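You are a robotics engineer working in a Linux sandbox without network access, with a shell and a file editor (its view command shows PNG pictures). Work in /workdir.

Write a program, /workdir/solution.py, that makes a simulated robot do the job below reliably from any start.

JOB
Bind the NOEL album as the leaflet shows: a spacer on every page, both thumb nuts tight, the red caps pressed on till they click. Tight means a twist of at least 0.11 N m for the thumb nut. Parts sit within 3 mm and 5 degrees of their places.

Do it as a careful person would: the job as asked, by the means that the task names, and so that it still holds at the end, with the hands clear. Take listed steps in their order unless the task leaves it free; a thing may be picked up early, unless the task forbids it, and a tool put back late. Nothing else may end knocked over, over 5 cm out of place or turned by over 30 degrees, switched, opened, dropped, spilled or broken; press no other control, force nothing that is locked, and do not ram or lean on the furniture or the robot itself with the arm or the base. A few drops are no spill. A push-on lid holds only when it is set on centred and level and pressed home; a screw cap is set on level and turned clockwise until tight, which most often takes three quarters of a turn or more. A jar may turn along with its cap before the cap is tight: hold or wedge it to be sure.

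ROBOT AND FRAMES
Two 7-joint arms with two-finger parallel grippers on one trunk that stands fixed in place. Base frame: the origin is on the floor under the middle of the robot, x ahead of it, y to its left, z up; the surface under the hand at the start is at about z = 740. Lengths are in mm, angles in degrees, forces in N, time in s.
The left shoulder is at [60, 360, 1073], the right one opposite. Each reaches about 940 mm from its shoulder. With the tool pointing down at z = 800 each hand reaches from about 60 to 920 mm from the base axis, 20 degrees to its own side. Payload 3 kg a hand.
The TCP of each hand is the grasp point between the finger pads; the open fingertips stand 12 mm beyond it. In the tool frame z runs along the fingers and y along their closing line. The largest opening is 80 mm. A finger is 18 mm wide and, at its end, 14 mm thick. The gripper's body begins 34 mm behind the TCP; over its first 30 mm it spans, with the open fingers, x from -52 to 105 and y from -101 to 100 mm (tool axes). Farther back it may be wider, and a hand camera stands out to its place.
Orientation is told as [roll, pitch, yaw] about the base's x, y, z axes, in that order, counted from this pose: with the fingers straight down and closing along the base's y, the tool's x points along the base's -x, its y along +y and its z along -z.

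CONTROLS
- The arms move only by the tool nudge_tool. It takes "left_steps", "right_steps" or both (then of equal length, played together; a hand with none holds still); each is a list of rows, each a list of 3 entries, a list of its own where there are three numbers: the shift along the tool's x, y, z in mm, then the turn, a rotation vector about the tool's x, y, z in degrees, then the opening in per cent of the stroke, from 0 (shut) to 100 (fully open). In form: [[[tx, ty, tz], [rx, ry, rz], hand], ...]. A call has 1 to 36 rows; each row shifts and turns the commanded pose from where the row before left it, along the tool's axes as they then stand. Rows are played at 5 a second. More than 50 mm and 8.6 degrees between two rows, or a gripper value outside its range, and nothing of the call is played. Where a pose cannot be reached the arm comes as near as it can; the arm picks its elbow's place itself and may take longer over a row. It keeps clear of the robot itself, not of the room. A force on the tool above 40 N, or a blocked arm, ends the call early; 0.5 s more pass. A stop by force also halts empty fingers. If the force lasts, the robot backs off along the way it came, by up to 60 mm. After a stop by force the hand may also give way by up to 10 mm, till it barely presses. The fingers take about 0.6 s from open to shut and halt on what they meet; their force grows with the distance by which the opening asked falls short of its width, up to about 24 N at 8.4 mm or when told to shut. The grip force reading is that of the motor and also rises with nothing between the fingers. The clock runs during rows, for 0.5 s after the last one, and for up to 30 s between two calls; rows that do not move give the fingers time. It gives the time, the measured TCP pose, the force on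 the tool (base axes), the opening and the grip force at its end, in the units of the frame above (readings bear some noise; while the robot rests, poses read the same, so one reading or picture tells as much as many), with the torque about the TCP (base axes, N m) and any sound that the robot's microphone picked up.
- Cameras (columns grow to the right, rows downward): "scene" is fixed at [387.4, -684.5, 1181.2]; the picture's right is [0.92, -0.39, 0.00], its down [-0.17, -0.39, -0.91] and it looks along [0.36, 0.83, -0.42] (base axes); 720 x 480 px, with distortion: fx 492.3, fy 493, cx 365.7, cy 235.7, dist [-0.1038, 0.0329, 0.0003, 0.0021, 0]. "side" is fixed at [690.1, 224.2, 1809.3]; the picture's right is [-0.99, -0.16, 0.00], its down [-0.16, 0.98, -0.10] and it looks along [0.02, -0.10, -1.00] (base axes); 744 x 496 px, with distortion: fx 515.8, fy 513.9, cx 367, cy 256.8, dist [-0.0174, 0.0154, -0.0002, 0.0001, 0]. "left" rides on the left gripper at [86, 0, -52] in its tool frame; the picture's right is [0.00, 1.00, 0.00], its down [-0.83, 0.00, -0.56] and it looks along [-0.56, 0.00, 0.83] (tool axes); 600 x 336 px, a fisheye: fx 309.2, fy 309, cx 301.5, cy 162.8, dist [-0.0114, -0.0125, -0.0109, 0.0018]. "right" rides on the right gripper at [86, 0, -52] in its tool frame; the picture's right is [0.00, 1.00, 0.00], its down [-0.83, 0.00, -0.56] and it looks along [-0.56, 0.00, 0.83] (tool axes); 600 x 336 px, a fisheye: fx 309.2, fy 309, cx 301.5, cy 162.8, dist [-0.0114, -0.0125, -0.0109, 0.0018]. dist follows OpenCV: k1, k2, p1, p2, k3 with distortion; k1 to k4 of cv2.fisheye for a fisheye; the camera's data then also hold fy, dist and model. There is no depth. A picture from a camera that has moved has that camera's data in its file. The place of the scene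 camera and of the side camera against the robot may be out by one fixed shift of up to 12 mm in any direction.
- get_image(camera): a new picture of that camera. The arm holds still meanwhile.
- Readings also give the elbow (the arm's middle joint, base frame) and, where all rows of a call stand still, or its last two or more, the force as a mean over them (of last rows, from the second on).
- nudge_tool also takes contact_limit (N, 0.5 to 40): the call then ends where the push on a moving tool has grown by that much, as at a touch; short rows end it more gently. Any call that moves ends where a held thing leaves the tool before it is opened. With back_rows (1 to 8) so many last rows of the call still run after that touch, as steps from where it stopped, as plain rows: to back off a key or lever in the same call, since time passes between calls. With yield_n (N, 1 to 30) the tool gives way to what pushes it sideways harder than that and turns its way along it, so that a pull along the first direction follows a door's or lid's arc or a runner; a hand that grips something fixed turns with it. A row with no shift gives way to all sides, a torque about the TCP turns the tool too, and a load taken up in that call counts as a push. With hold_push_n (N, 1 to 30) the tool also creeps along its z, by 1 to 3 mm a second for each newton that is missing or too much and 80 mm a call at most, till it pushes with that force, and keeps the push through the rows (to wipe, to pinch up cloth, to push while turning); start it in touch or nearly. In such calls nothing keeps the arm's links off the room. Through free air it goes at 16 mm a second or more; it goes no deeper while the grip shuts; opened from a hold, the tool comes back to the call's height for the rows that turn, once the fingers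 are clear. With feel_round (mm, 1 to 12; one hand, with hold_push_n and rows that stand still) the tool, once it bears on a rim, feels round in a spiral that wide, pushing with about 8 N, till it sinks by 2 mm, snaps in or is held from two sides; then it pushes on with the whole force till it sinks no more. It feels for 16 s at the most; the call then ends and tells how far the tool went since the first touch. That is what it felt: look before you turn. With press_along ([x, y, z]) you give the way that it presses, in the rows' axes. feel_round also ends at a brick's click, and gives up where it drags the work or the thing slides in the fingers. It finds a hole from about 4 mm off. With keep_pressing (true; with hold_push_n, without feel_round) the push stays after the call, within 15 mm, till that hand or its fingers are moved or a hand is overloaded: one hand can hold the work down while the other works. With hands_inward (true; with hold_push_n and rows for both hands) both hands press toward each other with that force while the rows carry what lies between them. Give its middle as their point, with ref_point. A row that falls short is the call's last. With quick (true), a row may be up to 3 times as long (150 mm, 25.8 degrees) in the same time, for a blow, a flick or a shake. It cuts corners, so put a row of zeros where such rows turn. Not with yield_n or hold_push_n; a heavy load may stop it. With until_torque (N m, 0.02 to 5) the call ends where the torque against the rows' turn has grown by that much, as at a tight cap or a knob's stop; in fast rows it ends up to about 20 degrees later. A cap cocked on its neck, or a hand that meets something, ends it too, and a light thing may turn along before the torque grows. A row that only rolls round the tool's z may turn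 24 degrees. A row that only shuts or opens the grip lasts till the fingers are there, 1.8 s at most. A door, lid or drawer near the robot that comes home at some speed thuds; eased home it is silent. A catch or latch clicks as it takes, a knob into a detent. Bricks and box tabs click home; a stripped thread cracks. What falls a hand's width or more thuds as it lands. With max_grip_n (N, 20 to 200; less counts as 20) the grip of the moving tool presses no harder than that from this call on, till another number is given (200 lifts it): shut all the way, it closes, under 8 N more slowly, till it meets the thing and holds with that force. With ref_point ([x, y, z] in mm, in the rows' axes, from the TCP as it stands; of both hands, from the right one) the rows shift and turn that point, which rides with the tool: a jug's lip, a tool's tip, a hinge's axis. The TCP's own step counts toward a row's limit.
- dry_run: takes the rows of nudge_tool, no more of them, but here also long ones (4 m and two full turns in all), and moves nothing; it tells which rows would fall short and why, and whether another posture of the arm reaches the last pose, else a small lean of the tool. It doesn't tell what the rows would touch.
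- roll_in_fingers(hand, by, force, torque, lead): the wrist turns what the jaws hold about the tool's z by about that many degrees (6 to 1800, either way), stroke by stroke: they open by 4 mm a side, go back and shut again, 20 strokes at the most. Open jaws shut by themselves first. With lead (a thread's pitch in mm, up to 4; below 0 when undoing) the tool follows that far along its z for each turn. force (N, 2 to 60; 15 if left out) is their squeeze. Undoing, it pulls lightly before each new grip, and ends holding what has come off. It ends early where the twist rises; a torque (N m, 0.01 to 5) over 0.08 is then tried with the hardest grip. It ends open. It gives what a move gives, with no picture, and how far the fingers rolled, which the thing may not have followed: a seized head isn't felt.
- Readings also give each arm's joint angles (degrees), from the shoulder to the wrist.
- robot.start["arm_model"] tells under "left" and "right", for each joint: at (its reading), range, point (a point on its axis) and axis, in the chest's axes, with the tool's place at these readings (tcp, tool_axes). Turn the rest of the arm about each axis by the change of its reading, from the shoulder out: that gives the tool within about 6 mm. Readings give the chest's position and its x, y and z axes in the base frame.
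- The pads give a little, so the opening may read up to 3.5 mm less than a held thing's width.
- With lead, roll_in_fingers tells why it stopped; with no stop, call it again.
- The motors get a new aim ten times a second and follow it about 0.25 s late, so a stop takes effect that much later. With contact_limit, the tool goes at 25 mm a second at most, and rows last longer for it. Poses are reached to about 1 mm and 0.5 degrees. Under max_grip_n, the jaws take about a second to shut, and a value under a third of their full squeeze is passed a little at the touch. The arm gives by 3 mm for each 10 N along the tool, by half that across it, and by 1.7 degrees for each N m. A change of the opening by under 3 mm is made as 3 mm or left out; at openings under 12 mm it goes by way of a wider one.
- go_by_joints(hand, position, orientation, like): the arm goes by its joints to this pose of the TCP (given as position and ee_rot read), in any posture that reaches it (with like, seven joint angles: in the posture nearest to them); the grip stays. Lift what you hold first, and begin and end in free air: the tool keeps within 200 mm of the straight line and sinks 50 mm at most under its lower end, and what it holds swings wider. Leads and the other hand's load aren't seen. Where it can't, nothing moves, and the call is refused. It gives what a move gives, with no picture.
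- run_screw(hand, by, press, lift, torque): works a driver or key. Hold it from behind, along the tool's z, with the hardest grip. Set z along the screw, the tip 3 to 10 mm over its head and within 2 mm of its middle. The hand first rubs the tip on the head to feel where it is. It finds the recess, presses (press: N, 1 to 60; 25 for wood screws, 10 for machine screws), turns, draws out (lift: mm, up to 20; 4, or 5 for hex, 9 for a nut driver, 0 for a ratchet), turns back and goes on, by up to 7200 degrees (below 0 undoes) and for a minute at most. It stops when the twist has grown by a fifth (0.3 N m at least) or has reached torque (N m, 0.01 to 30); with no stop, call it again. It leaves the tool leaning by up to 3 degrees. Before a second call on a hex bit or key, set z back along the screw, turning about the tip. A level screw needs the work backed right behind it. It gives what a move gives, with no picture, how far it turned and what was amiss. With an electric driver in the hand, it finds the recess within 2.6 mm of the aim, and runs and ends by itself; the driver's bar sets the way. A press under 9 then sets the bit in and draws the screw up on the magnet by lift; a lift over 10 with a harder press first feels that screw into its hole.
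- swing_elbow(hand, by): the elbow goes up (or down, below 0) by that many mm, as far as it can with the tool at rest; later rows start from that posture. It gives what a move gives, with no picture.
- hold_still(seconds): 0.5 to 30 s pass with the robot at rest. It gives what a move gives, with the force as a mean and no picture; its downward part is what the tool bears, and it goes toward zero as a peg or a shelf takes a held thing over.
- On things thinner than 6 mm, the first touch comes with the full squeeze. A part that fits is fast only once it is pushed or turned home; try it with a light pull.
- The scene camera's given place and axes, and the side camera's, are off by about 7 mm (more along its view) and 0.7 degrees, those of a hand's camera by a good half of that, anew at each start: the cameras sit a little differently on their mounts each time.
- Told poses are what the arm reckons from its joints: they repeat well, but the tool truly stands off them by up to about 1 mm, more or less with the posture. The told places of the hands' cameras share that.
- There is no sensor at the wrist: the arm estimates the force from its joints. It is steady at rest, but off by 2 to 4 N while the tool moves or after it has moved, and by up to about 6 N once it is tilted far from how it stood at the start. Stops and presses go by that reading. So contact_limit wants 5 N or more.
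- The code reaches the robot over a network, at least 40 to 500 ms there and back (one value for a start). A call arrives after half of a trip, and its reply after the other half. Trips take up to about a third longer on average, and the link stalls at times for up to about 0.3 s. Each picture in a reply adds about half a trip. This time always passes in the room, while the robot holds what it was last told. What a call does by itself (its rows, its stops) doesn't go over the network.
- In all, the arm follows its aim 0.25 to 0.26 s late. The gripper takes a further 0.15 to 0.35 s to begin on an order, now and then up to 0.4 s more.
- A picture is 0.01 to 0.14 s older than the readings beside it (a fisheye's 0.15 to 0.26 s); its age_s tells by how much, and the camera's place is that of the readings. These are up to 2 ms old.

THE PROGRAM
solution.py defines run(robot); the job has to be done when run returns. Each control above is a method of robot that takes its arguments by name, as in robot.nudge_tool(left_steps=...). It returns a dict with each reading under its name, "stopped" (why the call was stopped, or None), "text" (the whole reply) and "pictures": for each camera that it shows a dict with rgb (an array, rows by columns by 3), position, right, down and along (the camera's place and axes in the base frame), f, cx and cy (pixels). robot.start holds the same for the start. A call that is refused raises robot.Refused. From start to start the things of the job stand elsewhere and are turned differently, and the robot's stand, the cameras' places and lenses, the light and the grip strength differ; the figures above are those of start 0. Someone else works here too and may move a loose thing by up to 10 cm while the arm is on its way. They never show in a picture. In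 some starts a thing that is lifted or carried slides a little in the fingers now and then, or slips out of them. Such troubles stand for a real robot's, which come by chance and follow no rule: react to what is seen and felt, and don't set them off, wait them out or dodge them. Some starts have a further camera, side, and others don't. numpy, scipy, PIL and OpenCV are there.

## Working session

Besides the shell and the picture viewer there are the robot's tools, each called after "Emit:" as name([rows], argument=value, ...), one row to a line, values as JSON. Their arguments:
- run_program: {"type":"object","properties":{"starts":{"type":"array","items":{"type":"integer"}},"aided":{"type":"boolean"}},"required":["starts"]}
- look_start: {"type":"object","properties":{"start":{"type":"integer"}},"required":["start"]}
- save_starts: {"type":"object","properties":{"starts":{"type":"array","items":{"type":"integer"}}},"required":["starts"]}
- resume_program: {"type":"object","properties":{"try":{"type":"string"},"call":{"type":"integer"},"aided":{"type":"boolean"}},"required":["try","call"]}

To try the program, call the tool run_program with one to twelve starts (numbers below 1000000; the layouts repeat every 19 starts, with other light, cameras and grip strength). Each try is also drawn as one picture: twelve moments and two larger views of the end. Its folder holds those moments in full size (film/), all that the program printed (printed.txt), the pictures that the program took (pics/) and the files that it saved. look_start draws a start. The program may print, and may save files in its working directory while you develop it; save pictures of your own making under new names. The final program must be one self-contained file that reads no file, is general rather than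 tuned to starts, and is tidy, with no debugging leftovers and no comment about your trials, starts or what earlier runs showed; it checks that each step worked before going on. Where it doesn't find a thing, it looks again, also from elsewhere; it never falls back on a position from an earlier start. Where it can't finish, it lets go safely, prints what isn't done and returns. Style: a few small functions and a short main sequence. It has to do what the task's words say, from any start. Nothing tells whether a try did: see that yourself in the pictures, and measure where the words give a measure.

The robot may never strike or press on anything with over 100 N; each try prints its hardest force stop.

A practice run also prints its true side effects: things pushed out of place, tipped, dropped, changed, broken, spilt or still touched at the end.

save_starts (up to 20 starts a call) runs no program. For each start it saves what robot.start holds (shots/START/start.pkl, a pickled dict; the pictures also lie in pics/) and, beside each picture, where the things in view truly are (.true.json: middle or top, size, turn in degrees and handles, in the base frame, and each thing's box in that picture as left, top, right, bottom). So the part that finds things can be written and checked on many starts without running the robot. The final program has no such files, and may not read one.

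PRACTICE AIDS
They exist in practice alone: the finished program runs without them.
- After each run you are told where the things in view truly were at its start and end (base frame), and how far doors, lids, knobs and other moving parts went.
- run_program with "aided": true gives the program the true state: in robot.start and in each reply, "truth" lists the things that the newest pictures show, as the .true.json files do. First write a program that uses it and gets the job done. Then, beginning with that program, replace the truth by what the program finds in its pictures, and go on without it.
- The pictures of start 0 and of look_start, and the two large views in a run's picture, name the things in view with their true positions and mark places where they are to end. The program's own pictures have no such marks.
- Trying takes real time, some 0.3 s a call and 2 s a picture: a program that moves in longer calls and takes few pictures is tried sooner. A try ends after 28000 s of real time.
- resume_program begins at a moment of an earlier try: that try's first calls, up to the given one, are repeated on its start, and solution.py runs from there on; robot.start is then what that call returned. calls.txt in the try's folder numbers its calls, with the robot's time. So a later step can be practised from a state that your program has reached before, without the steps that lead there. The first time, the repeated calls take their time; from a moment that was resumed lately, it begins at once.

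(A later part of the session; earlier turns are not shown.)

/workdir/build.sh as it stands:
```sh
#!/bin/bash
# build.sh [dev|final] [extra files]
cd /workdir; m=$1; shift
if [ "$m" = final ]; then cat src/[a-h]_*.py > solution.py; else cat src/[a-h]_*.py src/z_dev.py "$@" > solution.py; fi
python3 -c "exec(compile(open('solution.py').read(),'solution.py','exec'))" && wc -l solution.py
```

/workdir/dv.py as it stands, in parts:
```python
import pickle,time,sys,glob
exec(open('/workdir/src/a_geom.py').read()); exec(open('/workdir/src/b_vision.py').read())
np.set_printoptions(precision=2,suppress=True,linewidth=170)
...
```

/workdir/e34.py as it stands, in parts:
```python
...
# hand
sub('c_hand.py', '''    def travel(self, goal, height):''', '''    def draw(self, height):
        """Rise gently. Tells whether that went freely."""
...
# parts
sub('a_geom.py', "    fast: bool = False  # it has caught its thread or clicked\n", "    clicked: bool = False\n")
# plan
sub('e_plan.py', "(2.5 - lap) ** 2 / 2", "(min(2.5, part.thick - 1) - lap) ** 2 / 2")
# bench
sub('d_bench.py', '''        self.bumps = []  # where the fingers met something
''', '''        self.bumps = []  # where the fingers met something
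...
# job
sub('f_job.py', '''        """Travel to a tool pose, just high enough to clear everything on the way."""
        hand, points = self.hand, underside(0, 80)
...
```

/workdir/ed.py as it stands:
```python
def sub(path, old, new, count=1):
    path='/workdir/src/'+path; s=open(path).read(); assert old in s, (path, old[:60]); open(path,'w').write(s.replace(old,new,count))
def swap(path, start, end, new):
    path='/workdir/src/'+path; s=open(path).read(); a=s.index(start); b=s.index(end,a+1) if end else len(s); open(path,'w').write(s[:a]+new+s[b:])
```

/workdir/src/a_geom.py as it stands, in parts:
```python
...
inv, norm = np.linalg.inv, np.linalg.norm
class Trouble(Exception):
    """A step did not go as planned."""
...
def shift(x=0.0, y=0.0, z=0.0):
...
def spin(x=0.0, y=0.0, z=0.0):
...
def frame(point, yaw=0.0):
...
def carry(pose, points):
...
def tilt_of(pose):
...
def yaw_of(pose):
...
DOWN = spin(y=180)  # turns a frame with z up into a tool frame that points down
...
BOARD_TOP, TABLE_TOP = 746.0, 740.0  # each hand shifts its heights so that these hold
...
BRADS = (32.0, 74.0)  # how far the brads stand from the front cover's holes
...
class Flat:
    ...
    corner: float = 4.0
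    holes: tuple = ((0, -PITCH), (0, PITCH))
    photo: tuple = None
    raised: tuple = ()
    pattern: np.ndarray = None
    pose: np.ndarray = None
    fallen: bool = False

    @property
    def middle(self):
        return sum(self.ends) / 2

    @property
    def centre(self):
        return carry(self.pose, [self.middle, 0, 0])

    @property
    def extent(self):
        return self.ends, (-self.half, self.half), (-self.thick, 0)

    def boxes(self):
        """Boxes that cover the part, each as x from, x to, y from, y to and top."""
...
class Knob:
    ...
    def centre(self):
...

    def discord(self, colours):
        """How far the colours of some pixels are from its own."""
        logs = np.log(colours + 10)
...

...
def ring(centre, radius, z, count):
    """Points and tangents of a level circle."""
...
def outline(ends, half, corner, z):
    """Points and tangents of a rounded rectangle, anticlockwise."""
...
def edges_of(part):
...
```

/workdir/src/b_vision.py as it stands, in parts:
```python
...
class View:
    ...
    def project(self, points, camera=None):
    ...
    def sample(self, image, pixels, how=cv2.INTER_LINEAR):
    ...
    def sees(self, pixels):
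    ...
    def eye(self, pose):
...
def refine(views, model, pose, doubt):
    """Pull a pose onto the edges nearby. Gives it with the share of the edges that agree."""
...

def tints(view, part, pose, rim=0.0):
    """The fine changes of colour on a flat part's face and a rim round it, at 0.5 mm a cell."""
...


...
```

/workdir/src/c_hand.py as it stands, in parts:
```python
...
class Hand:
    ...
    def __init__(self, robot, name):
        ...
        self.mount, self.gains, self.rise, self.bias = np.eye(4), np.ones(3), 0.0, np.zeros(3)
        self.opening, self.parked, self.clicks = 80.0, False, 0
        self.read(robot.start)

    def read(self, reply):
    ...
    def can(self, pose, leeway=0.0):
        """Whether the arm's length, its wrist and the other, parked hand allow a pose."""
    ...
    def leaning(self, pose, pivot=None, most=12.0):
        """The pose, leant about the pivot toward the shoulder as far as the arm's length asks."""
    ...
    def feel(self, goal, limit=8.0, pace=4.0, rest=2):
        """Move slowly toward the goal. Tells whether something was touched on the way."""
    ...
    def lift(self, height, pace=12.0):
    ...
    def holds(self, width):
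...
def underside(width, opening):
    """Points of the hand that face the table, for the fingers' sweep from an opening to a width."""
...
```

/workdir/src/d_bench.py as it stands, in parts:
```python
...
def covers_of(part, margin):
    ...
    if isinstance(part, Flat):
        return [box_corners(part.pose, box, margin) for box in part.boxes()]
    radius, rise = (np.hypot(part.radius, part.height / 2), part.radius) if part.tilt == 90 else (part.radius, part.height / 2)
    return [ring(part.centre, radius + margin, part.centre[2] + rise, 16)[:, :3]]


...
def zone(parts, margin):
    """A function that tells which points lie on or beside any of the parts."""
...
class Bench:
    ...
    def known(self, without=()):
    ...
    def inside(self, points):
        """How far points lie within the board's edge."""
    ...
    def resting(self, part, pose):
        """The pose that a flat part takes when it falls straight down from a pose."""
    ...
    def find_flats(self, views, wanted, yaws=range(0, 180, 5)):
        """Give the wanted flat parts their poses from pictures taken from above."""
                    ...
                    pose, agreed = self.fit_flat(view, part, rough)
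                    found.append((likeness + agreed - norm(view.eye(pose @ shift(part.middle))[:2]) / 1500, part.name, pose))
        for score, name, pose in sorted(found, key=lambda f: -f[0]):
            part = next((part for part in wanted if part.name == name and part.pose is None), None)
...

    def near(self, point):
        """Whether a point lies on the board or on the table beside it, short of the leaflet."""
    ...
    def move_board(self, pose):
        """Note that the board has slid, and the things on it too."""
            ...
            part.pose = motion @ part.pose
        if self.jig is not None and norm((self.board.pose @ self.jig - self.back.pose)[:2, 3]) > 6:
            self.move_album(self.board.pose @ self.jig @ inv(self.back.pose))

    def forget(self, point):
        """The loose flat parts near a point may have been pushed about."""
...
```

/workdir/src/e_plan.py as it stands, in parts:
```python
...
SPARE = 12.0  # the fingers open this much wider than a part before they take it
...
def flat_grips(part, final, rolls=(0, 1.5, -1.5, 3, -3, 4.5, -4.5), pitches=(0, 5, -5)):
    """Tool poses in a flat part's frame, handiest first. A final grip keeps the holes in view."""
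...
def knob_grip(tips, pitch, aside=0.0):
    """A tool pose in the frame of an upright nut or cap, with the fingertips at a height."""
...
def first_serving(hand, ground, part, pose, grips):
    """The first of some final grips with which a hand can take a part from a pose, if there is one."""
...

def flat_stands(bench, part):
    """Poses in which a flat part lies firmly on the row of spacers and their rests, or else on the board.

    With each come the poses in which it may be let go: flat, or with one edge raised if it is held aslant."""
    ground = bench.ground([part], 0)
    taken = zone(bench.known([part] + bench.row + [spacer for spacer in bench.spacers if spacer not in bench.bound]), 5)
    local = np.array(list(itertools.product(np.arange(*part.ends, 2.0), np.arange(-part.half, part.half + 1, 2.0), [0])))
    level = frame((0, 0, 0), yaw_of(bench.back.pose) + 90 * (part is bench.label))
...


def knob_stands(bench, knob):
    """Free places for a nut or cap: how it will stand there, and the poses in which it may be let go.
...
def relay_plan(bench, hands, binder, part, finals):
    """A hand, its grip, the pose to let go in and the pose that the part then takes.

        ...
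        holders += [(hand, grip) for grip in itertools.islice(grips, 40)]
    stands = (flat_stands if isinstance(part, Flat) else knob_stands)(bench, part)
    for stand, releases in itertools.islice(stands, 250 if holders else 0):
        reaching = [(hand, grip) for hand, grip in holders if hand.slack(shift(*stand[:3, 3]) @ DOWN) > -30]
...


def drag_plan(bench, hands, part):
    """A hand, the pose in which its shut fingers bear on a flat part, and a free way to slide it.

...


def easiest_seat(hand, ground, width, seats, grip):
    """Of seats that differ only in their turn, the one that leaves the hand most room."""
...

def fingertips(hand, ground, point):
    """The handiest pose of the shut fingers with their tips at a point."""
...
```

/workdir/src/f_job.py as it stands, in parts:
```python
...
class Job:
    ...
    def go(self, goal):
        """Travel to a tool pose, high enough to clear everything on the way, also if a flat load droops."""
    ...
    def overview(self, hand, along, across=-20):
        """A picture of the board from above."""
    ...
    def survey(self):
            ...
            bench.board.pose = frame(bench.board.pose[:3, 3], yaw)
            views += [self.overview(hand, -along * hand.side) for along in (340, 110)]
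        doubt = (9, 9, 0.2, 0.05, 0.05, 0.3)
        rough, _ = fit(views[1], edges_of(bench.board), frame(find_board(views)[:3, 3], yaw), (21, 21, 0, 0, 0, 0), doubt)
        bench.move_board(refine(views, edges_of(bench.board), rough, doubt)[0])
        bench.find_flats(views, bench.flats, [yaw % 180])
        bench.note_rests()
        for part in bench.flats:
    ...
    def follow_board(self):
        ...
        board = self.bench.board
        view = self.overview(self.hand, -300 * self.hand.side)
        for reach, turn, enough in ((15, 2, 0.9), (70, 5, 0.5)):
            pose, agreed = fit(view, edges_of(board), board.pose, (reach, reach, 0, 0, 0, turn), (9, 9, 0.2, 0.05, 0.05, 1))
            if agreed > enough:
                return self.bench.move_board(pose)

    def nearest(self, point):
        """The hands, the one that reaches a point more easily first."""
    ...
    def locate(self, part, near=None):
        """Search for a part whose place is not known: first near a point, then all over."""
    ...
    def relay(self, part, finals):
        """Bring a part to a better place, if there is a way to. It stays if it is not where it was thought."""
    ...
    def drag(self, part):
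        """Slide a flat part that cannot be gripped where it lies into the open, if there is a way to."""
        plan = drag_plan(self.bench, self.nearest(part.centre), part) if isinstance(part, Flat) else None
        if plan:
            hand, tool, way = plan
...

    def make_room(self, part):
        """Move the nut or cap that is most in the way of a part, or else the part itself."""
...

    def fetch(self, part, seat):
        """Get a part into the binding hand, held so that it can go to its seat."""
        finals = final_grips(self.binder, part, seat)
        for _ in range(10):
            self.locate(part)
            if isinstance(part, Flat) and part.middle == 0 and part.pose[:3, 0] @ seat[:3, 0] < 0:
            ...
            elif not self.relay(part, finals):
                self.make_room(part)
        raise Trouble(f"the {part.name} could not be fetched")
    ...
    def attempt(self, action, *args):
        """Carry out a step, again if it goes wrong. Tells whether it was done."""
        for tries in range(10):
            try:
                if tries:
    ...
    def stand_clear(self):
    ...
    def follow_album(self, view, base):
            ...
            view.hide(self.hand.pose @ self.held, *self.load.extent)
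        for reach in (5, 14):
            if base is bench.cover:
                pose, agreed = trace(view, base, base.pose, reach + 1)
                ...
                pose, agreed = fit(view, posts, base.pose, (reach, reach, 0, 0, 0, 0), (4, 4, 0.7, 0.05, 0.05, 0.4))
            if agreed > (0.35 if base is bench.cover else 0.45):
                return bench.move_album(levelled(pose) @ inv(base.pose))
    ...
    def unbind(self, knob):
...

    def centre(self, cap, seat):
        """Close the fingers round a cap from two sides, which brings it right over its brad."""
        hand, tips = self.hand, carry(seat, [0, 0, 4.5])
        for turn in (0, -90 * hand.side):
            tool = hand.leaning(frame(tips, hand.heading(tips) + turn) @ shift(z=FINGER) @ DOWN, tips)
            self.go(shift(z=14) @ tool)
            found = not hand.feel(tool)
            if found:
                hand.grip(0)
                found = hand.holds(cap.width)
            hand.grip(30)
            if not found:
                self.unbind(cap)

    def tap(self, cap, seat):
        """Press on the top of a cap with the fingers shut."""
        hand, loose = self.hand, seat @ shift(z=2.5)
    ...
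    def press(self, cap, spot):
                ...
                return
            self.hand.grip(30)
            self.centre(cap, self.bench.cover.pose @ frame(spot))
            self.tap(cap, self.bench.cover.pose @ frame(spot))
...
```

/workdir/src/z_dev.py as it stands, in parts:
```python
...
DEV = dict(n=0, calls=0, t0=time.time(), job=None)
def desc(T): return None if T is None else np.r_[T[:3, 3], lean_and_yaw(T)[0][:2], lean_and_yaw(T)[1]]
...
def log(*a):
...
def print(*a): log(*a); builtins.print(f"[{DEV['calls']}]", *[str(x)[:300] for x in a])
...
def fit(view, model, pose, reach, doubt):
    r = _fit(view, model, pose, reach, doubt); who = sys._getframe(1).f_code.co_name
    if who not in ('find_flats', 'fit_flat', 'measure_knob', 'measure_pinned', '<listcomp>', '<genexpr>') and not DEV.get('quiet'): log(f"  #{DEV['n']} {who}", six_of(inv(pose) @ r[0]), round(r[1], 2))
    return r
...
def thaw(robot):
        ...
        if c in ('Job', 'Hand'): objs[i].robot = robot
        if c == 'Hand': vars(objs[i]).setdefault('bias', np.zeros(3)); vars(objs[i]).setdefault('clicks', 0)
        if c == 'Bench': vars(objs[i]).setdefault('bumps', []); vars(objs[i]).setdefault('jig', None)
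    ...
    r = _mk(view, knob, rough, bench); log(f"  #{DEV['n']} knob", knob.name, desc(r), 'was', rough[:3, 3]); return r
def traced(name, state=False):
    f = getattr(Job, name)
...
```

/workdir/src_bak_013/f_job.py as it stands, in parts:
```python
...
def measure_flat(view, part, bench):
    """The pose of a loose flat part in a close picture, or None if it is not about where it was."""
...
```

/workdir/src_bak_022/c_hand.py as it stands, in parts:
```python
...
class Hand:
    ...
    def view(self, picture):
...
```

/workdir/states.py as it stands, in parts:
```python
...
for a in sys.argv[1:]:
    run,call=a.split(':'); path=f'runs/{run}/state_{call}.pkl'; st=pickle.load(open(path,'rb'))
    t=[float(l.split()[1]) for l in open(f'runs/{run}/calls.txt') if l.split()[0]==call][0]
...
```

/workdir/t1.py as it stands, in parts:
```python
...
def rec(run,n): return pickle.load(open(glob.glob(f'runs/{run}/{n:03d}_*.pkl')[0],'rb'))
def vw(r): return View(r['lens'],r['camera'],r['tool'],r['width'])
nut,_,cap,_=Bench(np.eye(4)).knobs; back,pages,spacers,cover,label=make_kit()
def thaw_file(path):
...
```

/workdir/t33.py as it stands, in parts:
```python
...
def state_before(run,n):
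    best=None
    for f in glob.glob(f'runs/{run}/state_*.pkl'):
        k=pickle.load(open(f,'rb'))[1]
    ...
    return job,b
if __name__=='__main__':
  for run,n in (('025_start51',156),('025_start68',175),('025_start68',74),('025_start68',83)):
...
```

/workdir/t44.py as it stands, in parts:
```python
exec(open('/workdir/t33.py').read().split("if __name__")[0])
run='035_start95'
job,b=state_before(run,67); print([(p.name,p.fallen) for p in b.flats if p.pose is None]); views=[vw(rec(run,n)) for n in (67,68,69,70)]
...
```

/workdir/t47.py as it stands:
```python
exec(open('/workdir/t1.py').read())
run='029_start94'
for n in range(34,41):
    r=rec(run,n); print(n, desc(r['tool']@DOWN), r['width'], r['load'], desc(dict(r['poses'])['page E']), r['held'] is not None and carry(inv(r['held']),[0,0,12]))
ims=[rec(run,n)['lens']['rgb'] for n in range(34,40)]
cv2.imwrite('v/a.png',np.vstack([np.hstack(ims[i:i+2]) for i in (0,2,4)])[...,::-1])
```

View /workdir/v.png

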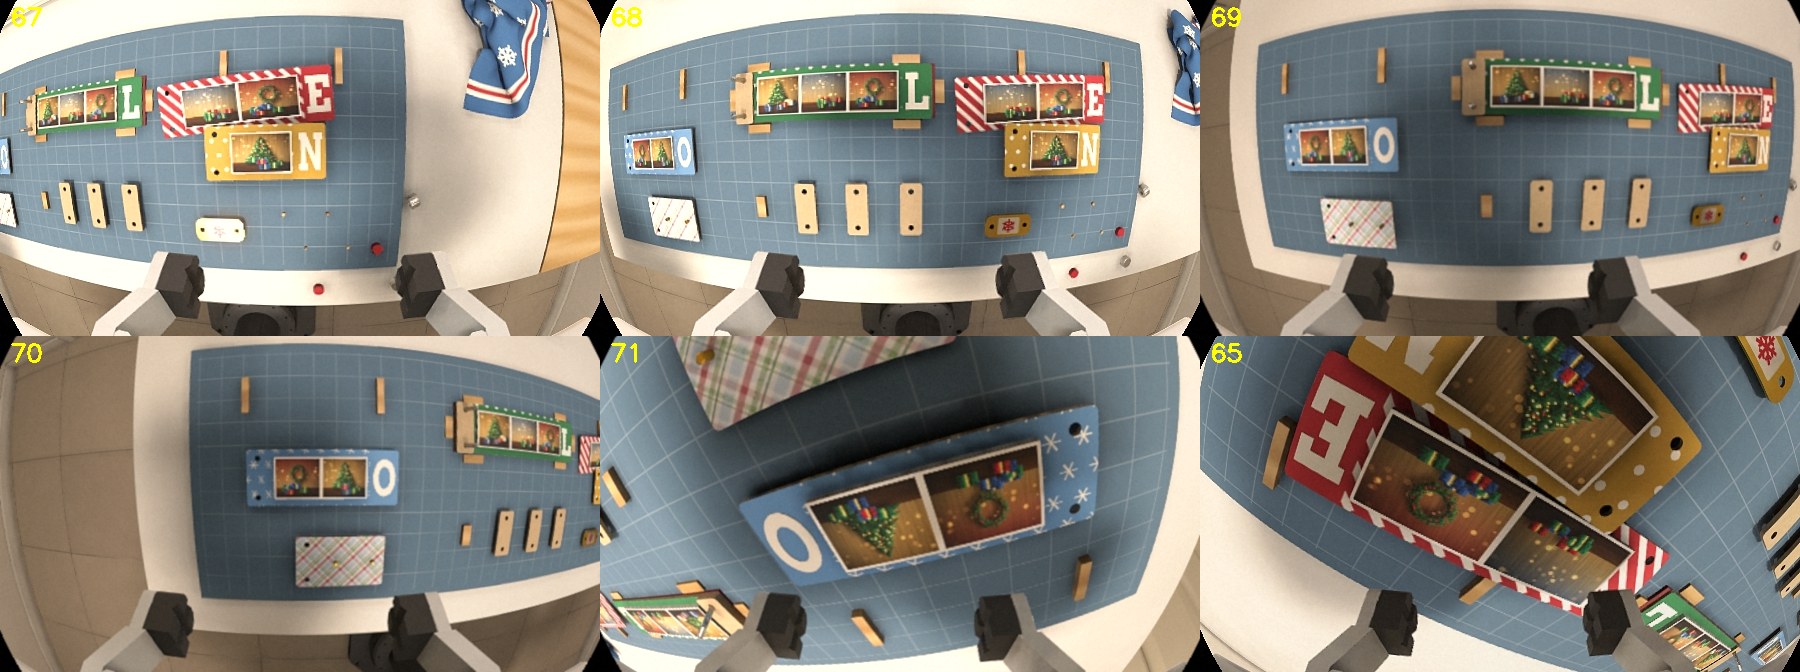

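```bash
cd /workdir && cat > e35.py <<'EOF'
from ed import *
sub('a_geom.py', '''    def discord(self, colours):''', '''    @property
    def rise(self):
        """How far its top stands over its centre."""
        return self.radius if self.tilt == 90 else self.height / 2

    def discord(self, colours):''')
sub('d_bench.py', '''    radius, rise = (np.hypot(part.radius, part.height / 2), part.radius) if part.tilt == 90 else (part.radius, part.height / 2)
    return [ring(part.centre, radius + margin, part.centre[2] + rise, 16)[:, :3]]''', '''    radius = np.hypot(part.radius, part.height / 2) if part.tilt == 90 else part.radius
    return [ring(part.centre, radius + margin, part.centre[2] + part.rise, 16)[:, :3]]''')
sub('b_vision.py', '''def tints(view''', '''def off_colour(view, part, pose):
    """How far the margin of a page is from its own hue. Pages look alike but for that."""
    pixels = view.project(carry(pose, outline(np.add(part.ends, (4, -4)), part.half - 4, 0.1, 0)[:, :3]))
    colours = view.sample(view.rgb, pixels[None])[0][view.sees(pixels)]
    if not (part.photo and len(colours)):
        return 0.0
    return max(0.0, norm(np.diff(np.log(colours.mean(0) + 10) - np.log(np.add(part.colour, 10)))) - 0.3)


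def tints(view''')
sub('d_bench.py', '''                    found.append((likeness + agreed - norm(view.eye(pose @ shift(part.middle))[:2]) / 1500, part.name, pose))
''', '''                    doubt = off_colour(view, part, pose) + norm(view.eye(pose @ shift(part.middle))[:2]) / 1500
                    found.append((likeness + agreed - doubt, part.name, pose))
''')
sub('d_bench.py', "self.back.pose)[:2, 3]) > 6:", "self.back.pose)[:2, 3]) > 9:")
sub('c_hand.py', '''        self.opening, self.parked, self.clicks = 80.0, False, 0
''', '''        self.squint = np.eye(4)  # from the board as this hand alone sees it to the board as both do
        self.opening, self.parked, self.clicks = 80.0, False, 0
''')
sub('f_job.py', '''        bench.find_flats(views, bench.flats, [yaw % 180])
''', '''        for hand, view in zip(self.hands, views[2::-2]):
            hand.squint = inv(refine([view], edges_of(bench.board), bench.board.pose, doubt)[0]) @ bench.board.pose
        bench.find_flats(views, bench.flats, [yaw % 180])
''')
sub('f_job.py', "for along in (340, 110)]\n        doubt = (9, 9, 0.2, 0.05, 0.05, 0.3)", "for along in (340, 110)]\n        doubt = (9, 9, 0.2, 0.05, 0.05, 0.5)")
sub('f_job.py', "self.overview(self.hand, -300 * self.hand.side)", "self.overview(self.hand, -340 * self.hand.side)")
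sub('f_job.py', "return self.bench.move_board(pose)", "return self.bench.move_board(pose @ self.hand.squint)")
sub('f_job.py', "((15, 2, 0.9), (70, 5, 0.5))", "((15, 2, 0.85), (70, 5, 0.5))")
sub('f_job.py', "        for reach in (5, 14):\n", "        for reach, enough in ((5, 0.35), (14, 0.22)):\n")
sub('f_job.py', "(0.35 if base is bench.cover else 0.45)", "(enough if base is bench.cover else 0.45)")

sub('e_plan.py', '''def flat_stands(bench, part):
    """Poses in which a flat part lies firmly on the row of spacers and their rests, or else on the board.

    With each come the poses in which it may be let go: flat, or with one edge raised if it is held aslant."""
    ground = bench.ground([part], 0)
    taken = zone(bench.known([part] + bench.row + [spacer for spacer in bench.spacers if spacer not in bench.bound]), 5)
''', '''def flat_stands(bench, part, bearers):
    """Poses in which a flat part lies firmly on the spacers' rests and the bearers there, or else on the board.

    With each come the poses in which it may be let go: flat, or with one edge raised if it is held aslant."""
    ground, taken = bench.ground([part], 0), zone(bench.known([part] + bench.row + bearers), 5)
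''')
sub('e_plan.py', '''    stands = (flat_stands if isinstance(part, Flat) else knob_stands)(bench, part)
''', '''    bearers = [spacer for spacer in bench.spacers if spacer not in bench.bound and finals and part not in bench.spacers]
    stands = flat_stands(bench, part, bearers) if isinstance(part, Flat) else knob_stands(bench, part)
''')
swap('e_plan.py', 'def drag_plan(', 'def easiest_seat(', '''def footprint(part):
    """Points of the rim on which a part lies, their outward directions, and points of its top to press on."""
    if isinstance(part, Flat):
        pose, edges = part.pose, outline(np.add(part.ends, (1.5, -1.5)), part.half - 1.5, 0.1, -part.thick)
        spots = [(part.middle, share * part.half, 3 * bool(part.photo)) for share in (0, 0.3, -0.3)]
    else:
        pose, edges, spots = frame(part.centre), ring((0, 0), part.radius - 1.5, -part.rise, 24), [(0, 0, part.rise)]
    return carry(pose, edges[:, :3]), np.cross(edges[:, 3:], [0, 0, 1]) @ pose[:3, :3].T, carry(pose, spots)


def free_drags(bench, hands, part):
    """Free ways to slide a part, shortest first, each with a hand and the pose in which its shut fingers bear on the part."""
    ground, bare = bench.ground([part]), bench.ground([part], 0)
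    rim, outward, spots = footprint(part)
    tools = [(hand, spot, fingertips(hand, ground, spot)) for hand in hands for spot in spots]
    for length, heading in itertools.product((14, 22, 30, 38, 46, 54, 66, 80, 100, 125, 150), range(0, 360, 15)):
        way = carry(spin(z=yaw_of(bench.board.pose) + heading), [length, 0, 0])
        stages, front = np.arange(0, 1.05, 4 / length)[:, None, None] * way, rim[outward @ way > 0.2 * length]
        strays = bench.inside(rim + way).min() < 0 < bench.inside(part.centre) or not bench.near(part.centre + 1.5 * way)
        if strays or (bare(front + stages) > np.maximum(front[:, 2] + 1, bare(front))).any():
            continue
        for hand, spot, tool in tools:
            tool = shift(*-way) @ hand.leaning(shift(*way) @ tool, spot + way, 8)
            points = carry(tool, underside(0, 0)) + stages
            if hand.can(tool) and hand.can(shift(*way) @ tool, 1) and (points[..., 2] > ground(points) + 0.5).all():
                yield hand, tool, way
                break


def drag_plan(bench, hands, part):
    """The shortest drag that ends where a flat part can be gripped, or else where a part lies in the open."""
    ground, wide, rim, second_best = bench.ground([part]), bench.ground([part], 6), footprint(part)[0], None
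    grips = flat_grips(part, False, (0, 3, -3), [0]) if isinstance(part, Flat) else []

    def in_the_open(points):
        return wide(points).min() == wide(points).max() <= BOARD_TOP

    for hand, tool, way in free_drags(bench, hands, part):
        stand = bench.resting(part, shift(*way) @ part.pose) if grips else None
        if grips and tilt_of(stand) < 5 and first_serving(hand, ground, part, stand, grips) is not None:
            return hand, tool, way
        if not second_best and in_the_open(rim + way) and not in_the_open(rim):
            second_best = hand, tool, way
    return second_best


''')
sub('f_job.py', '''        """Slide a flat part that cannot be gripped where it lies into the open, if there is a way to."""
        plan = drag_plan(self.bench, self.nearest(part.centre), part) if isinstance(part, Flat) else None
''', '''        """Slide a part that cannot be gripped where it lies into the open, if there is a way to."""
        plan = drag_plan(self.bench, self.nearest(part.centre), part)
''')
swap('f_job.py', '    def make_room(self', '    def fetch(self', '''    def make_room(self, part, drag_first):
        """Move a nut or cap that is in the way of a part; else slide the part, or move a flat part beside it."""
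        bench = self.bench
        busy, beside = bench.busy([]), zone([part], 22)
        loose = sorted(bench.known(bench.rests + bench.bound), key=lambda other: norm(other.centre - part.centre))
        knobs = [knob for knob in loose if knob in bench.knobs and (busy(knob.centre) or norm(knob.centre - part.centre) < 45)]
        flats = [flat for flat in loose if flat not in bench.knobs + [part] and beside(footprint(flat)[0]).any()]
        turns = knobs + ([None] + flats if drag_first else flats + [None])
        if bench.bumps:
            bench.bumps = []
        elif not any(self.relay(other, []) if other else self.drag(part) for other in turns):
            bench.forget(part.centre)
            part.pose = None
            raise Trouble(f"there is no way to take the {part.name}")

''')
sub('f_job.py', "        for _ in range(10):\n            self.locate(part)", "        for tries in range(10):\n            self.locate(part)")
sub('f_job.py', "self.make_room(part)", "self.make_room(part, drag_first=tries % 3 < 2)")
swap('f_job.py', '    def centre(self', '    def tap(self', '''    def centre(self, cap, seat):
        """Close the fingers round a cap from two sides, which brings it right over its brad."""
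        hand, grip = self.hand, knob_grip(4.5, 0)
        for turn in (0, 90):
            hand.grip(cap.width + SPARE + 2)
            side = easiest_seat(hand, self.bench.ground([cap]), cap.width, [seat @ spin(z=turn + flip) for flip in (0, 180)], grip)
            tool = hand.leaning(side @ grip, seat[:3, 3])
            self.go(shift(z=14) @ tool)
            if not hand.feel(tool):
                hand.grip(0)
            if not hand.holds(cap.width):
                self.unbind(cap)
        hand.grip(cap.width + SPARE)
        hand.lift(14)

''')
sub('f_job.py', "            self.hand.grip(30)\n            self.centre", "            self.centre")
sub('z_dev.py', "vars(objs[i]).setdefault('clicks', 0)", "vars(objs[i]).setdefault('clicks', 0); vars(objs[i]).setdefault('squint', np.eye(4))")
sub('z_dev.py', "'measure_knob', 'measure_pinned',", "'measure_knob', 'measure_flat', 'measure_pinned',")
sub('z_dev.py', "def traced(", "_mf = measure_flat\ndef measure_flat(view, part, rough, *a):\n    r = _mf(view, part, rough, *a); log(f\"  #{DEV['n']} flat\", part.name, desc(r), 'was', desc(rough)); return r\n_dp = drag_plan\ndef drag_plan(*a):\n    r = _dp(*a); log('  drag plan', r and (r[0].name, r[2])); return r\ndef traced(")
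EOF
python3 e35.py && ./build.sh dev && cat > t45.py <<'EOF'
exec(open('/workdir/t33.py').read().split("if __name__")[0])
def st(run,call):
    j=thaw_file(f'runs/{run}/state_{call}.pkl'); j.bench.jig=None; return j,j.bench
j,b=st('035_start95',105); t=time.time(); E=b.pages[1]; b.caps[1].pose=None; p=drag_plan(b,j.nearest(E.centre),E); print(desc(E.pose),p and (p[0].name,desc(p[1]@DOWN),p[2]),time.time()-t)
j,b=st('035_start95',197); t=time.time(); E=b.pages[1]; p=drag_plan(b,j.nearest(E.centre),E); print(desc(E.pose),p and (p[0].name,desc(p[1]@DOWN),p[2]),time.time()-t)
N=b.pages[3]; t=time.time(); p=relay_plan(b,j.nearest(N.centre),j.binder,N,[]); print(p and (p[0].name,desc(p[1]@DOWN),desc(p[3])),time.time()-t)
j,b=st('035_start96',515); t=time.time(); E=b.caps[0]; p=drag_plan(b,j.nearest(E.centre),E); print(desc(E.pose),p and (p[0].name,desc(p[1]@DOWN),p[2]),time.time()-t)
# hue check on the survey pictures
import collections; own=collections.defaultdict(list); other=collections.defaultdict(list)
for run in sorted(glob.glob('runs/035_*')+glob.glob('runs/029_*')):
    run=run[5:]; b=thaw_file(sorted(glob.glob(f'runs/{run}/state_*.pkl'),key=lambda f:int(f.split('_')[-1][:-4]))[1]).bench
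    for n in (9,10,17,18):
        try: v=vw(rec(run,n))
        except Exception: continue
        for p in b.pages:
            if norm(v.eye(p.pose@shift(p.middle))[:2])<260:
                for q in b.pages: (own if p is q else other)[q.name].append(off_colour(v,replace(p,colour=q.colour),p.pose))
for k in own: print(k,'own',np.sort(own[k])[-4:],'other',np.sort(other[k])[:4])
EOF
python3 t45.py
```

```text
2006 solution.py
[817.43 -19.99 755.97   0.11 -12.39 -90.35] ('right', array([ 816.09, -106.06,  770.61,    0.32,   -0.95,   60.  ]), array([-7.06, 12.09,  0.  ])) 0.3849942684173584
[797.12 -16.01 753.46   0.81  -8.5  -84.61] None 0.4992344379425049
None 0.3197181224822998
[ 593.26 -281.43  739.72   -0.      0.      0.  ] None 0.06430864334106445
page E own [0. 0. 0. 0.] other [0.27 0.3  0.31 0.31]
page N own [0. 0. 0. 0.] other [0.31 0.32 0.36 0.37]
page L own [0.04 0.04 0.18 0.29] other [0.46 0.46 0.46 0.47]
page O own [0. 0. 0. 0.] other [0.18 0.21 0.26 0.27]
```

```bash
cd /workdir && cat > t46.py <<'EOF'
exec(open('/workdir/t33.py').read().split("if __name__")[0])
def st(run,call):
    j=thaw_file(f'runs/{run}/state_{call}.pkl'); j.bench.jig=None; return j,j.bench
j,b=st('035_start95',105); E=b.pages[1]; b.caps[1].pose=None
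print([desc(r.pose)[:2] for r in b.rests if norm(r.centre-E.centre)<120])
for k,(h,tool,way) in enumerate(free_drags(b,j.nearest(E.centre),E)):
    s=b.resting(E,shift(*way)@E.pose)
    if k<22: print(way,round(tilt_of(s),1),first_serving(h,b.ground([E]),E,s,flat_grips(E,False,(0,3,-3),[0])) is not None, first_serving(h,b.ground([E]),E,s,flat_grips(E,False)) is not None)
j,b=st('035_start96',515); E=b.caps[0]; print(desc(b.board.pose), b.inside(E.centre),[w for h,t,w in free_drags(b,j.nearest(E.centre),E)][:9])
EOF
python3 t46.py
```

```text
[array([837.28, -81.11]), array([ 838.66, -204.98]), array([749.41, -86.36]), array([ 750.21, -169.78])]
[  0.07 -14.     0.  ] 12.3 False False
[  3.7 -13.5   0. ] 0.0 False False
[  7.06 -12.09   0.  ] 0.0 False False
[14.    0.07  0.  ] 0.0 False False
[13.5  3.7  0. ] 3.5 False False
[12.09  7.06  0.  ] 3.6 False False
[9.85 9.95 0.  ] 3.7 False False
[ 6.94 12.16  0.  ] 3.8 False False
[ 3.55 13.54  0.  ] 3.9 False False
[-0.07 14.    0.  ] 3.9 False True
[-3.7 13.5  0. ] 11.6 False False
[-7.06 12.09  0.  ] 3.2 True True
[-9.95  9.85  0.  ] 4.7 True True
[-9.85 -9.95  0.  ] 4.7 True True
[ -6.94 -12.16   0.  ] 10.4 False False
[ -3.55 -13.54   0.  ] 10.9 False False
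[  0.12 -22.     0.  ] 12.2 False False
[  5.81 -21.22   0.  ] 0.0 True True
[ 11.1  -18.99   0.  ] 0.0 True True
[22.    0.12  0.  ] 0.0 True True
[21.22  5.81  0.  ] 3.6 False True
[18.99 11.1   0.  ] 3.8 False True
[748.    35.75 746.     0.     0.   -89.75] -6.091817583272359 [array([  0.06, -14.  ,   0.  ]), array([-0.06, 14.  ,  0.  ]), array([-3.68, 13.51,  0.  ]), array([-7.05, 12.09,  0.  ]), array([-9.94,  9.86,  0.  ]), array([-12.15,   6.95,   0.  ]), array([-13.54,   3.57,   0.  ]), array([-14.  ,  -0.06,   0.  ]), array([-13.51,  -3.68,   0.  ])]
```

```bash
cd /workdir && cat > t46.py <<'EOF'
exec(open('/workdir/t33.py').read().split("if __name__")[0])
def st(run,call):
    j=thaw_file(f'runs/{run}/state_{call}.pkl'); j.bench.jig=None; return j,j.bench
j,b=st('035_start95',197); E=b.pages[1]
print(desc(E.pose),[desc(r.pose)[:2] for r in b.rests if norm(r.centre-E.centre)<120], desc(b.resting(E,E.pose)))
for k,(h,tool,way) in enumerate(free_drags(b,j.nearest(E.centre),E)):
    s=b.resting(E,shift(*way)@E.pose)
    if k<22: print(way,round(tilt_of(s),1),first_serving(h,b.ground([E]),E,s,flat_grips(E,False,(0,3,-3),[0])) is not None, first_serving(h,b.ground([E]),E,s,flat_grips(E,False)) is not None)
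rim,out,spots=footprint(E); bare=b.ground([E],0)
for hd in (60,75,90,105,120,135):
  way=carry(spin(z=yaw_of(b.board.pose)+hd),[22,0,0]); front=rim[out@way>4.4]; stages=np.arange(0,1.05,4/22)[:,None,None]*way
  bad=(bare(front+stages)>np.maximum(front[:,2]+1,bare(front))).any(0); print(hd,bad.sum(),front[bad][:3].round(1).tolist())
EOF
python3 t46.py
```

```text
[797.12 -16.01 753.46   0.81  -8.5  -84.61] [array([840.52, -80.85]), array([ 842.43, -204.71]), array([752.68, -86.47]), array([ 753.83, -169.88])] [797.71 -16.09 762.08   1.07   7.72 -84.61]
[14.    0.13  0.  ] 3.5 False True
[13.49  3.75  0.  ] 6.0 True True
[12.06  7.11  0.  ] 11.6 False False
[9.81 9.99 0.  ] 11.0 False False
[ 6.88 12.19  0.  ] 6.3 False False
[ 3.5  13.56  0.  ] 4.9 False False
[-0.13 14.    0.  ] 5.2 False True
[-3.75 13.49  0.  ] 7.7 True True
[22.    0.21  0.  ] 3.5 False False
[21.2  5.9  0. ] 3.6 False False
[18.95 11.18  0.  ] 3.8 False False
[15.41 15.7   0.  ] 13.1 False False
[10.82 19.16  0.  ] 11.6 False False
[ 5.49 21.3   0.  ] 4.7 False False
[-0.21 22.    0.  ] 5.1 False False
[-5.9 21.2  0. ] 8.0 True True
[30.    0.28  0.  ] 3.5 False False
[28.9   8.04  0.  ] 3.7 False False
[25.84 15.25  0.  ] 4.0 False False
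[14.75 26.12  0.  ] 8.9 True True
[-0.28 30.    0.  ] 5.1 False False
[-8.04 28.9   0.  ] 8.0 False True
60 10 [[805.7, -198.5, 749.1], [807.7, -198.3, 749.4], [809.7, -198.1, 749.7]]
75 11 [[803.7, -198.7, 748.8], [805.7, -198.5, 749.1], [807.7, -198.3, 749.4]]
90 0 []
105 0 []
120 0 []
135 0 []
```

```bash
cd /workdir && cat > e36.py <<'EOF'
from ed import *
swap('e_plan.py', 'def drag_plan(', 'def easiest_seat(', '''def drag_plan(bench, hands, part):
    """The best drag, if any is of use: it brings a part into the open, and a flat one to where it lies level and can be gripped."""
    if isinstance(part, Knob) and part.centre[2] > BOARD_TOP + 10:
        return None
    ground, bare, wide = (bench.ground([part], margin) for margin in (1.5, 0, 6))
    rim, grips = footprint(part)[0], flat_grips(part, False, (0, 4.5, -4.5), [0]) if isinstance(part, Flat) else []

    def openness(points):
        return np.mean((wide(points) == bare(points)) & (bare(points) <= BOARD_TOP))

    def merit(hand, way):
        gain = 1.5 * (openness(rim + way) - openness(rim)) - norm(way) / 80
        stand = bench.resting(part, shift(*way) @ part.pose) if grips else None
        if grips and tilt_of(stand) < 5 and first_serving(hand, ground, part, stand, grips) is not None:
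            gain += 3 - tilt_of(stand) / 4
        return gain

    drags = [(merit(hand, way), (hand, tool, way)) for hand, tool, way in free_drags(bench, hands, part)]
    return max([(0, None)] + drags, key=lambda drag: drag[0])[1]


''')
swap('f_job.py', '    def make_room(self', '    def fetch(self', '''    def make_room(self, part, drag_first):
        """Move a nut or cap that is in the way of a part; else slide the part, or move a flat part beside it."""
        bench = self.bench
        if bench.bumps:
            return bench.bumps.clear()
        busy, beside = bench.busy([]), zone([part], 22)
        loose = sorted(bench.known(bench.rests + bench.bound), key=lambda other: norm(other.centre - part.centre))
        knobs = [knob for knob in loose if knob in bench.knobs and (busy(knob.centre) or norm(knob.centre - part.centre) < 45)]
        flats = [flat for flat in loose if flat not in bench.knobs + [part] and beside(footprint(flat)[0]).any()]
        movers = knobs + ([part] + flats if drag_first else flats + [part])
        if not any(self.relay(mover, []) or (i >= len(knobs) and self.drag(mover)) for i, mover in enumerate(movers)):
            bench.forget(part.centre)
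            part.pose = None
            raise Trouble(f"there is no way to take the {part.name}")

''')
EOF
python3 e36.py && ./build.sh dev && python3 - <<'EOF'
s=open('/workdir/t45.py').read().split('# hue')[0]
s=s.replace("j,b=st('035_start96'","t=time.time(); p=drag_plan(b,j.nearest(N.centre),N); print('N drag',p and (p[0].name,p[2]),time.time()-t)\nj,b=st('035_start96'")
open('/workdir/t47.py','w').write(s)
EOF
python3 t47.py
```

```text
2010 solution.py
[817.43 -19.99 755.97   0.11 -12.39 -90.35] ('right', array([ 815.84, -106.13,  770.61,    0.68,   -2.14,   60.  ]), array([ 11.1 , -18.99,   0.  ])) 1.0647342205047607
[797.12 -16.01 753.46   0.81  -8.5  -84.61] ('right', array([ 803.87, -101.98,  768.37,    1.47,   -4.25,   40.  ]), array([21.2,  5.9,  0. ])) 0.5318665504455566
None 0.3393998146057129
N drag ('right', array([-11.48, -44.54,   0.  ])) 1.5935142040252686
[ 593.26 -281.43  739.72   -0.      0.      0.  ] ('right', array([ 593.26, -281.43,  760.72,    0.  ,   -0.  ,   50.  ]), array([-13.54,   3.57,   0.  ])) 0.07469773292541504
```

```bash
cd /workdir && python3 states.py 035_start95:105 035_start95:197 035_start96:515 && cat > src/x10.py <<'EOF'
def experiment(robot):
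    job = thaw(robot); b = job.bench
    if b.label in b.bound:
        print([job.attempt(job.press, cap, (x, 0, 2)) for cap, x in zip(b.caps, BRADS)])
    else:
        print(job.attempt(job.stack, next(p for p in b.pages if p not in b.bound)))
    job.stand_clear()
EOF
./build.sh dev src/y_states.py src/x10.py
```

```text
2018 solution.py
```

Emit:
resume_program(try="035_start95", call=105)

```text
start 95: the program ran to its end; ended at 376 s after 63 calls; force stops 0; side effects: none; picture: runs/036_start95/film.png
truly, at the start (base frame, mm): album page middle [840.0, 420.0, 756.0], turned -90.0 degrees; spacer strip middle [680.0, 225.0, 755.0], turned -90.0 degrees; album page middle [840.0, -140.0, 756.0], turned -90.0 degrees; spacer strip middle [680.0, 165.0, 755.0], turned -90.0 degrees; album page middle [750.0, 405.0, 756.0], turned -90.0 degrees; spacer strip middle [680.0, 105.0, 755.0], turned -90.0 degrees; album page middle [750.0, -125.0, 756.0], turned -90.0 degrees; spacer strip middle [680.0, 45.0, 755.0], turned -90.0 degrees; plaid front cover middle [655.0, 385.0, 758.0], turned -90.0 degrees; label plate middle [655.0, -70.0, 754.0], turned -90.0 degrees; thumb nut middle [692.0, -297.0, 748.0], turned 28.0 degrees; brad cap middle [575.0, -187.0, 744.0], turned 163.0 degrees; thumb nut middle [579.0, -289.0, 746.0], turned -10.0 degrees; brad cap middle [724.0, -5.0, 750.0], turned -113.0 degrees; project board middle [750.0, 135.0, 746.0], turned -90.0 degrees; album back cover middle [810.0, 135.0, 765.0], turned -90.0 degrees
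truly, at the end (base frame, mm): album page middle [809.0, 136.0, 752.0], turned -91.0 degrees; spacer strip middle [809.0, 238.0, 753.0], turned -91.0 degrees; album page middle [810.0, 152.0, 759.0], turned -90.0 degrees; spacer strip middle [680.0, 167.0, 755.0], turned -90.0 degrees; album page middle [749.0, 405.0, 756.0], turned -90.0 degrees; spacer strip middle [679.0, 106.0, 755.0], turned -90.0 degrees; album page middle [748.0, -125.0, 756.0], turned -90.0 degrees; spacer strip middle [679.0, 45.0, 755.0], turned -90.0 degrees; plaid front cover middle [654.0, 386.0, 758.0], turned -90.0 degrees; label plate middle [653.0, -69.0, 754.0], turned -90.0 degrees; thumb nut middle [692.0, -297.0, 748.0], turned 28.0 degrees; brad cap middle [575.0, -187.0, 744.0], turned 163.0 degrees; thumb nut middle [579.0, -289.0, 746.0], turned -10.0 degrees; brad cap middle [747.0, -14.0, 750.0], turned -113.0 degrees; tea towel middle [922.0, -445.0, 761.0], its own corners [[1003.0, -554.0, 748.0], [925.0, -531.0, 748.0], [803.0, -363.0, 741.0], [987.0, -478.0, 773.0]], 20% lying open; project board middle [749.0, 135.0, 746.0], turned -90.0 degrees
[165] True
```

Emit:
resume_program(try="035_start95", call=197)

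```text
start 95: the program ran to its end; ended at 699 s after 80 calls; force stops 0; side effects: none; picture: runs/037_start95/film.png
truly, at the start (base frame, mm): album page middle [840.0, 420.0, 756.0], turned -90.0 degrees; spacer strip middle [680.0, 225.0, 755.0], turned -90.0 degrees; album page middle [840.0, -140.0, 756.0], turned -90.0 degrees; spacer strip middle [680.0, 165.0, 755.0], turned -90.0 degrees; album page middle [750.0, 405.0, 756.0], turned -90.0 degrees; spacer strip middle [680.0, 105.0, 755.0], turned -90.0 degrees; album page middle [750.0, -125.0, 756.0], turned -90.0 degrees; spacer strip middle [680.0, 45.0, 755.0], turned -90.0 degrees; plaid front cover middle [655.0, 385.0, 758.0], turned -90.0 degrees; label plate middle [655.0, -70.0, 754.0], turned -90.0 degrees; thumb nut middle [692.0, -297.0, 748.0], turned 28.0 degrees; brad cap middle [575.0, -187.0, 744.0], turned 163.0 degrees; thumb nut middle [579.0, -289.0, 746.0], turned -10.0 degrees; brad cap middle [724.0, -5.0, 750.0], turned -113.0 degrees; project board middle [750.0, 135.0, 746.0], turned -90.0 degrees; album back cover middle [810.0, 135.0, 765.0], turned -90.0 degrees
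truly, at the end (base frame, mm): album page middle [827.0, 139.0, 752.0], turned -89.0 degrees; spacer strip middle [824.0, 241.0, 753.0], turned -89.0 degrees; album page middle [827.0, 155.0, 759.0], turned -88.0 degrees; spacer strip middle [699.0, 164.0, 755.0], turned -86.0 degrees; album page middle [758.0, 406.0, 756.0], turned -88.0 degrees; spacer strip middle [707.0, 104.0, 755.0], turned -87.0 degrees; album page middle [777.0, -118.0, 756.0], turned -85.0 degrees; spacer strip middle [720.0, 45.0, 754.0], turned -86.0 degrees; plaid front cover middle [664.0, 383.0, 758.0], turned -88.0 degrees; label plate middle [678.0, -72.0, 754.0], turned -88.0 degrees; thumb nut middle [692.0, -297.0, 748.0], turned 28.0 degrees; brad cap middle [575.0, -187.0, 744.0], turned 163.0 degrees; thumb nut middle [579.0, -289.0, 746.0], turned -10.0 degrees; brad cap middle [658.0, -258.0, 750.0], turned -111.0 degrees; tea towel middle [922.0, -445.0, 761.0], its own corners [[1003.0, -554.0, 748.0], [925.0, -531.0, 748.0], [803.0, -363.0, 741.0], [987.0, -478.0, 773.0]], 20% lying open; project board middle [767.0, 136.0, 746.0], turned -88.0 degrees
[233] Mishap: the fingers missed the page E
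[244] Mishap: the fingers missed the page E
[274] True
```

Emit:
resume_program(try="035_start96", call=515)

```text
start 96: the program ran to its end; ended at 1172 s after 102 calls; force stops 0; side effects: none; picture: runs/038_start96/film.png
truly, at the start (base frame, mm): album page middle [840.0, 320.0, 756.0], turned -90.0 degrees; spacer strip middle [680.0, 125.0, 755.0], turned -90.0 degrees; album page middle [840.0, -240.0, 756.0], turned -90.0 degrees; spacer strip middle [680.0, 65.0, 755.0], turned -90.0 degrees; album page middle [750.0, 305.0, 756.0], turned -90.0 degrees; spacer strip middle [680.0, 5.0, 755.0], turned -90.0 degrees; album page middle [750.0, -225.0, 756.0], turned -90.0 degrees; spacer strip middle [680.0, -55.0, 755.0], turned -90.0 degrees; plaid front cover middle [655.0, 285.0, 758.0], turned -90.0 degrees; label plate middle [655.0, -170.0, 754.0], turned -90.0 degrees; thumb nut middle [687.0, -347.0, 752.0], turned 52.0 degrees; brad cap middle [593.0, -280.0, 744.0], turned 67.0 degrees; thumb nut middle [714.0, -90.0, 752.0], turned -164.0 degrees; brad cap middle [652.0, -369.0, 750.0], turned -147.0 degrees; project board middle [750.0, 35.0, 746.0], turned -90.0 degrees; album back cover middle [810.0, 35.0, 765.0], turned -90.0 degrees
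truly, at the end (base frame, mm): album page middle [808.0, 38.0, 752.0], turned -90.0 degrees; spacer strip middle [807.0, 140.0, 753.0], turned -90.0 degrees; album page middle [808.0, 54.0, 759.0], turned -90.0 degrees; spacer strip middle [807.0, 140.0, 760.0], turned -90.0 degrees; album page middle [807.0, 70.0, 765.0], turned -90.0 degrees; spacer strip middle [807.0, 140.0, 766.0], turned -91.0 degrees; album page middle [806.0, 86.0, 771.0], turned -91.0 degrees; spacer strip middle [807.0, 140.0, 773.0], turned -92.0 degrees; plaid front cover middle [806.0, 102.0, 780.0], turned -92.0 degrees; label plate middle [805.0, 87.0, 779.0], turned -92.0 degrees; thumb nut middle [828.0, 140.0, 784.0], turned 164.0 degrees; brad cap middle [806.0, 108.0, 785.0], turned 7.0 degrees; thumb nut middle [786.0, 140.0, 784.0], turned -51.0 degrees; brad cap middle [804.0, 66.0, 785.0], turned 141.0 degrees; tea towel middle [922.0, -545.0, 761.0], its own corners [[1003.0, -654.0, 748.0], [925.0, -631.0, 748.0], [803.0, -463.0, 741.0], [987.0, -578.0, 773.0]], 20% lying open
[614] [True, True]
```

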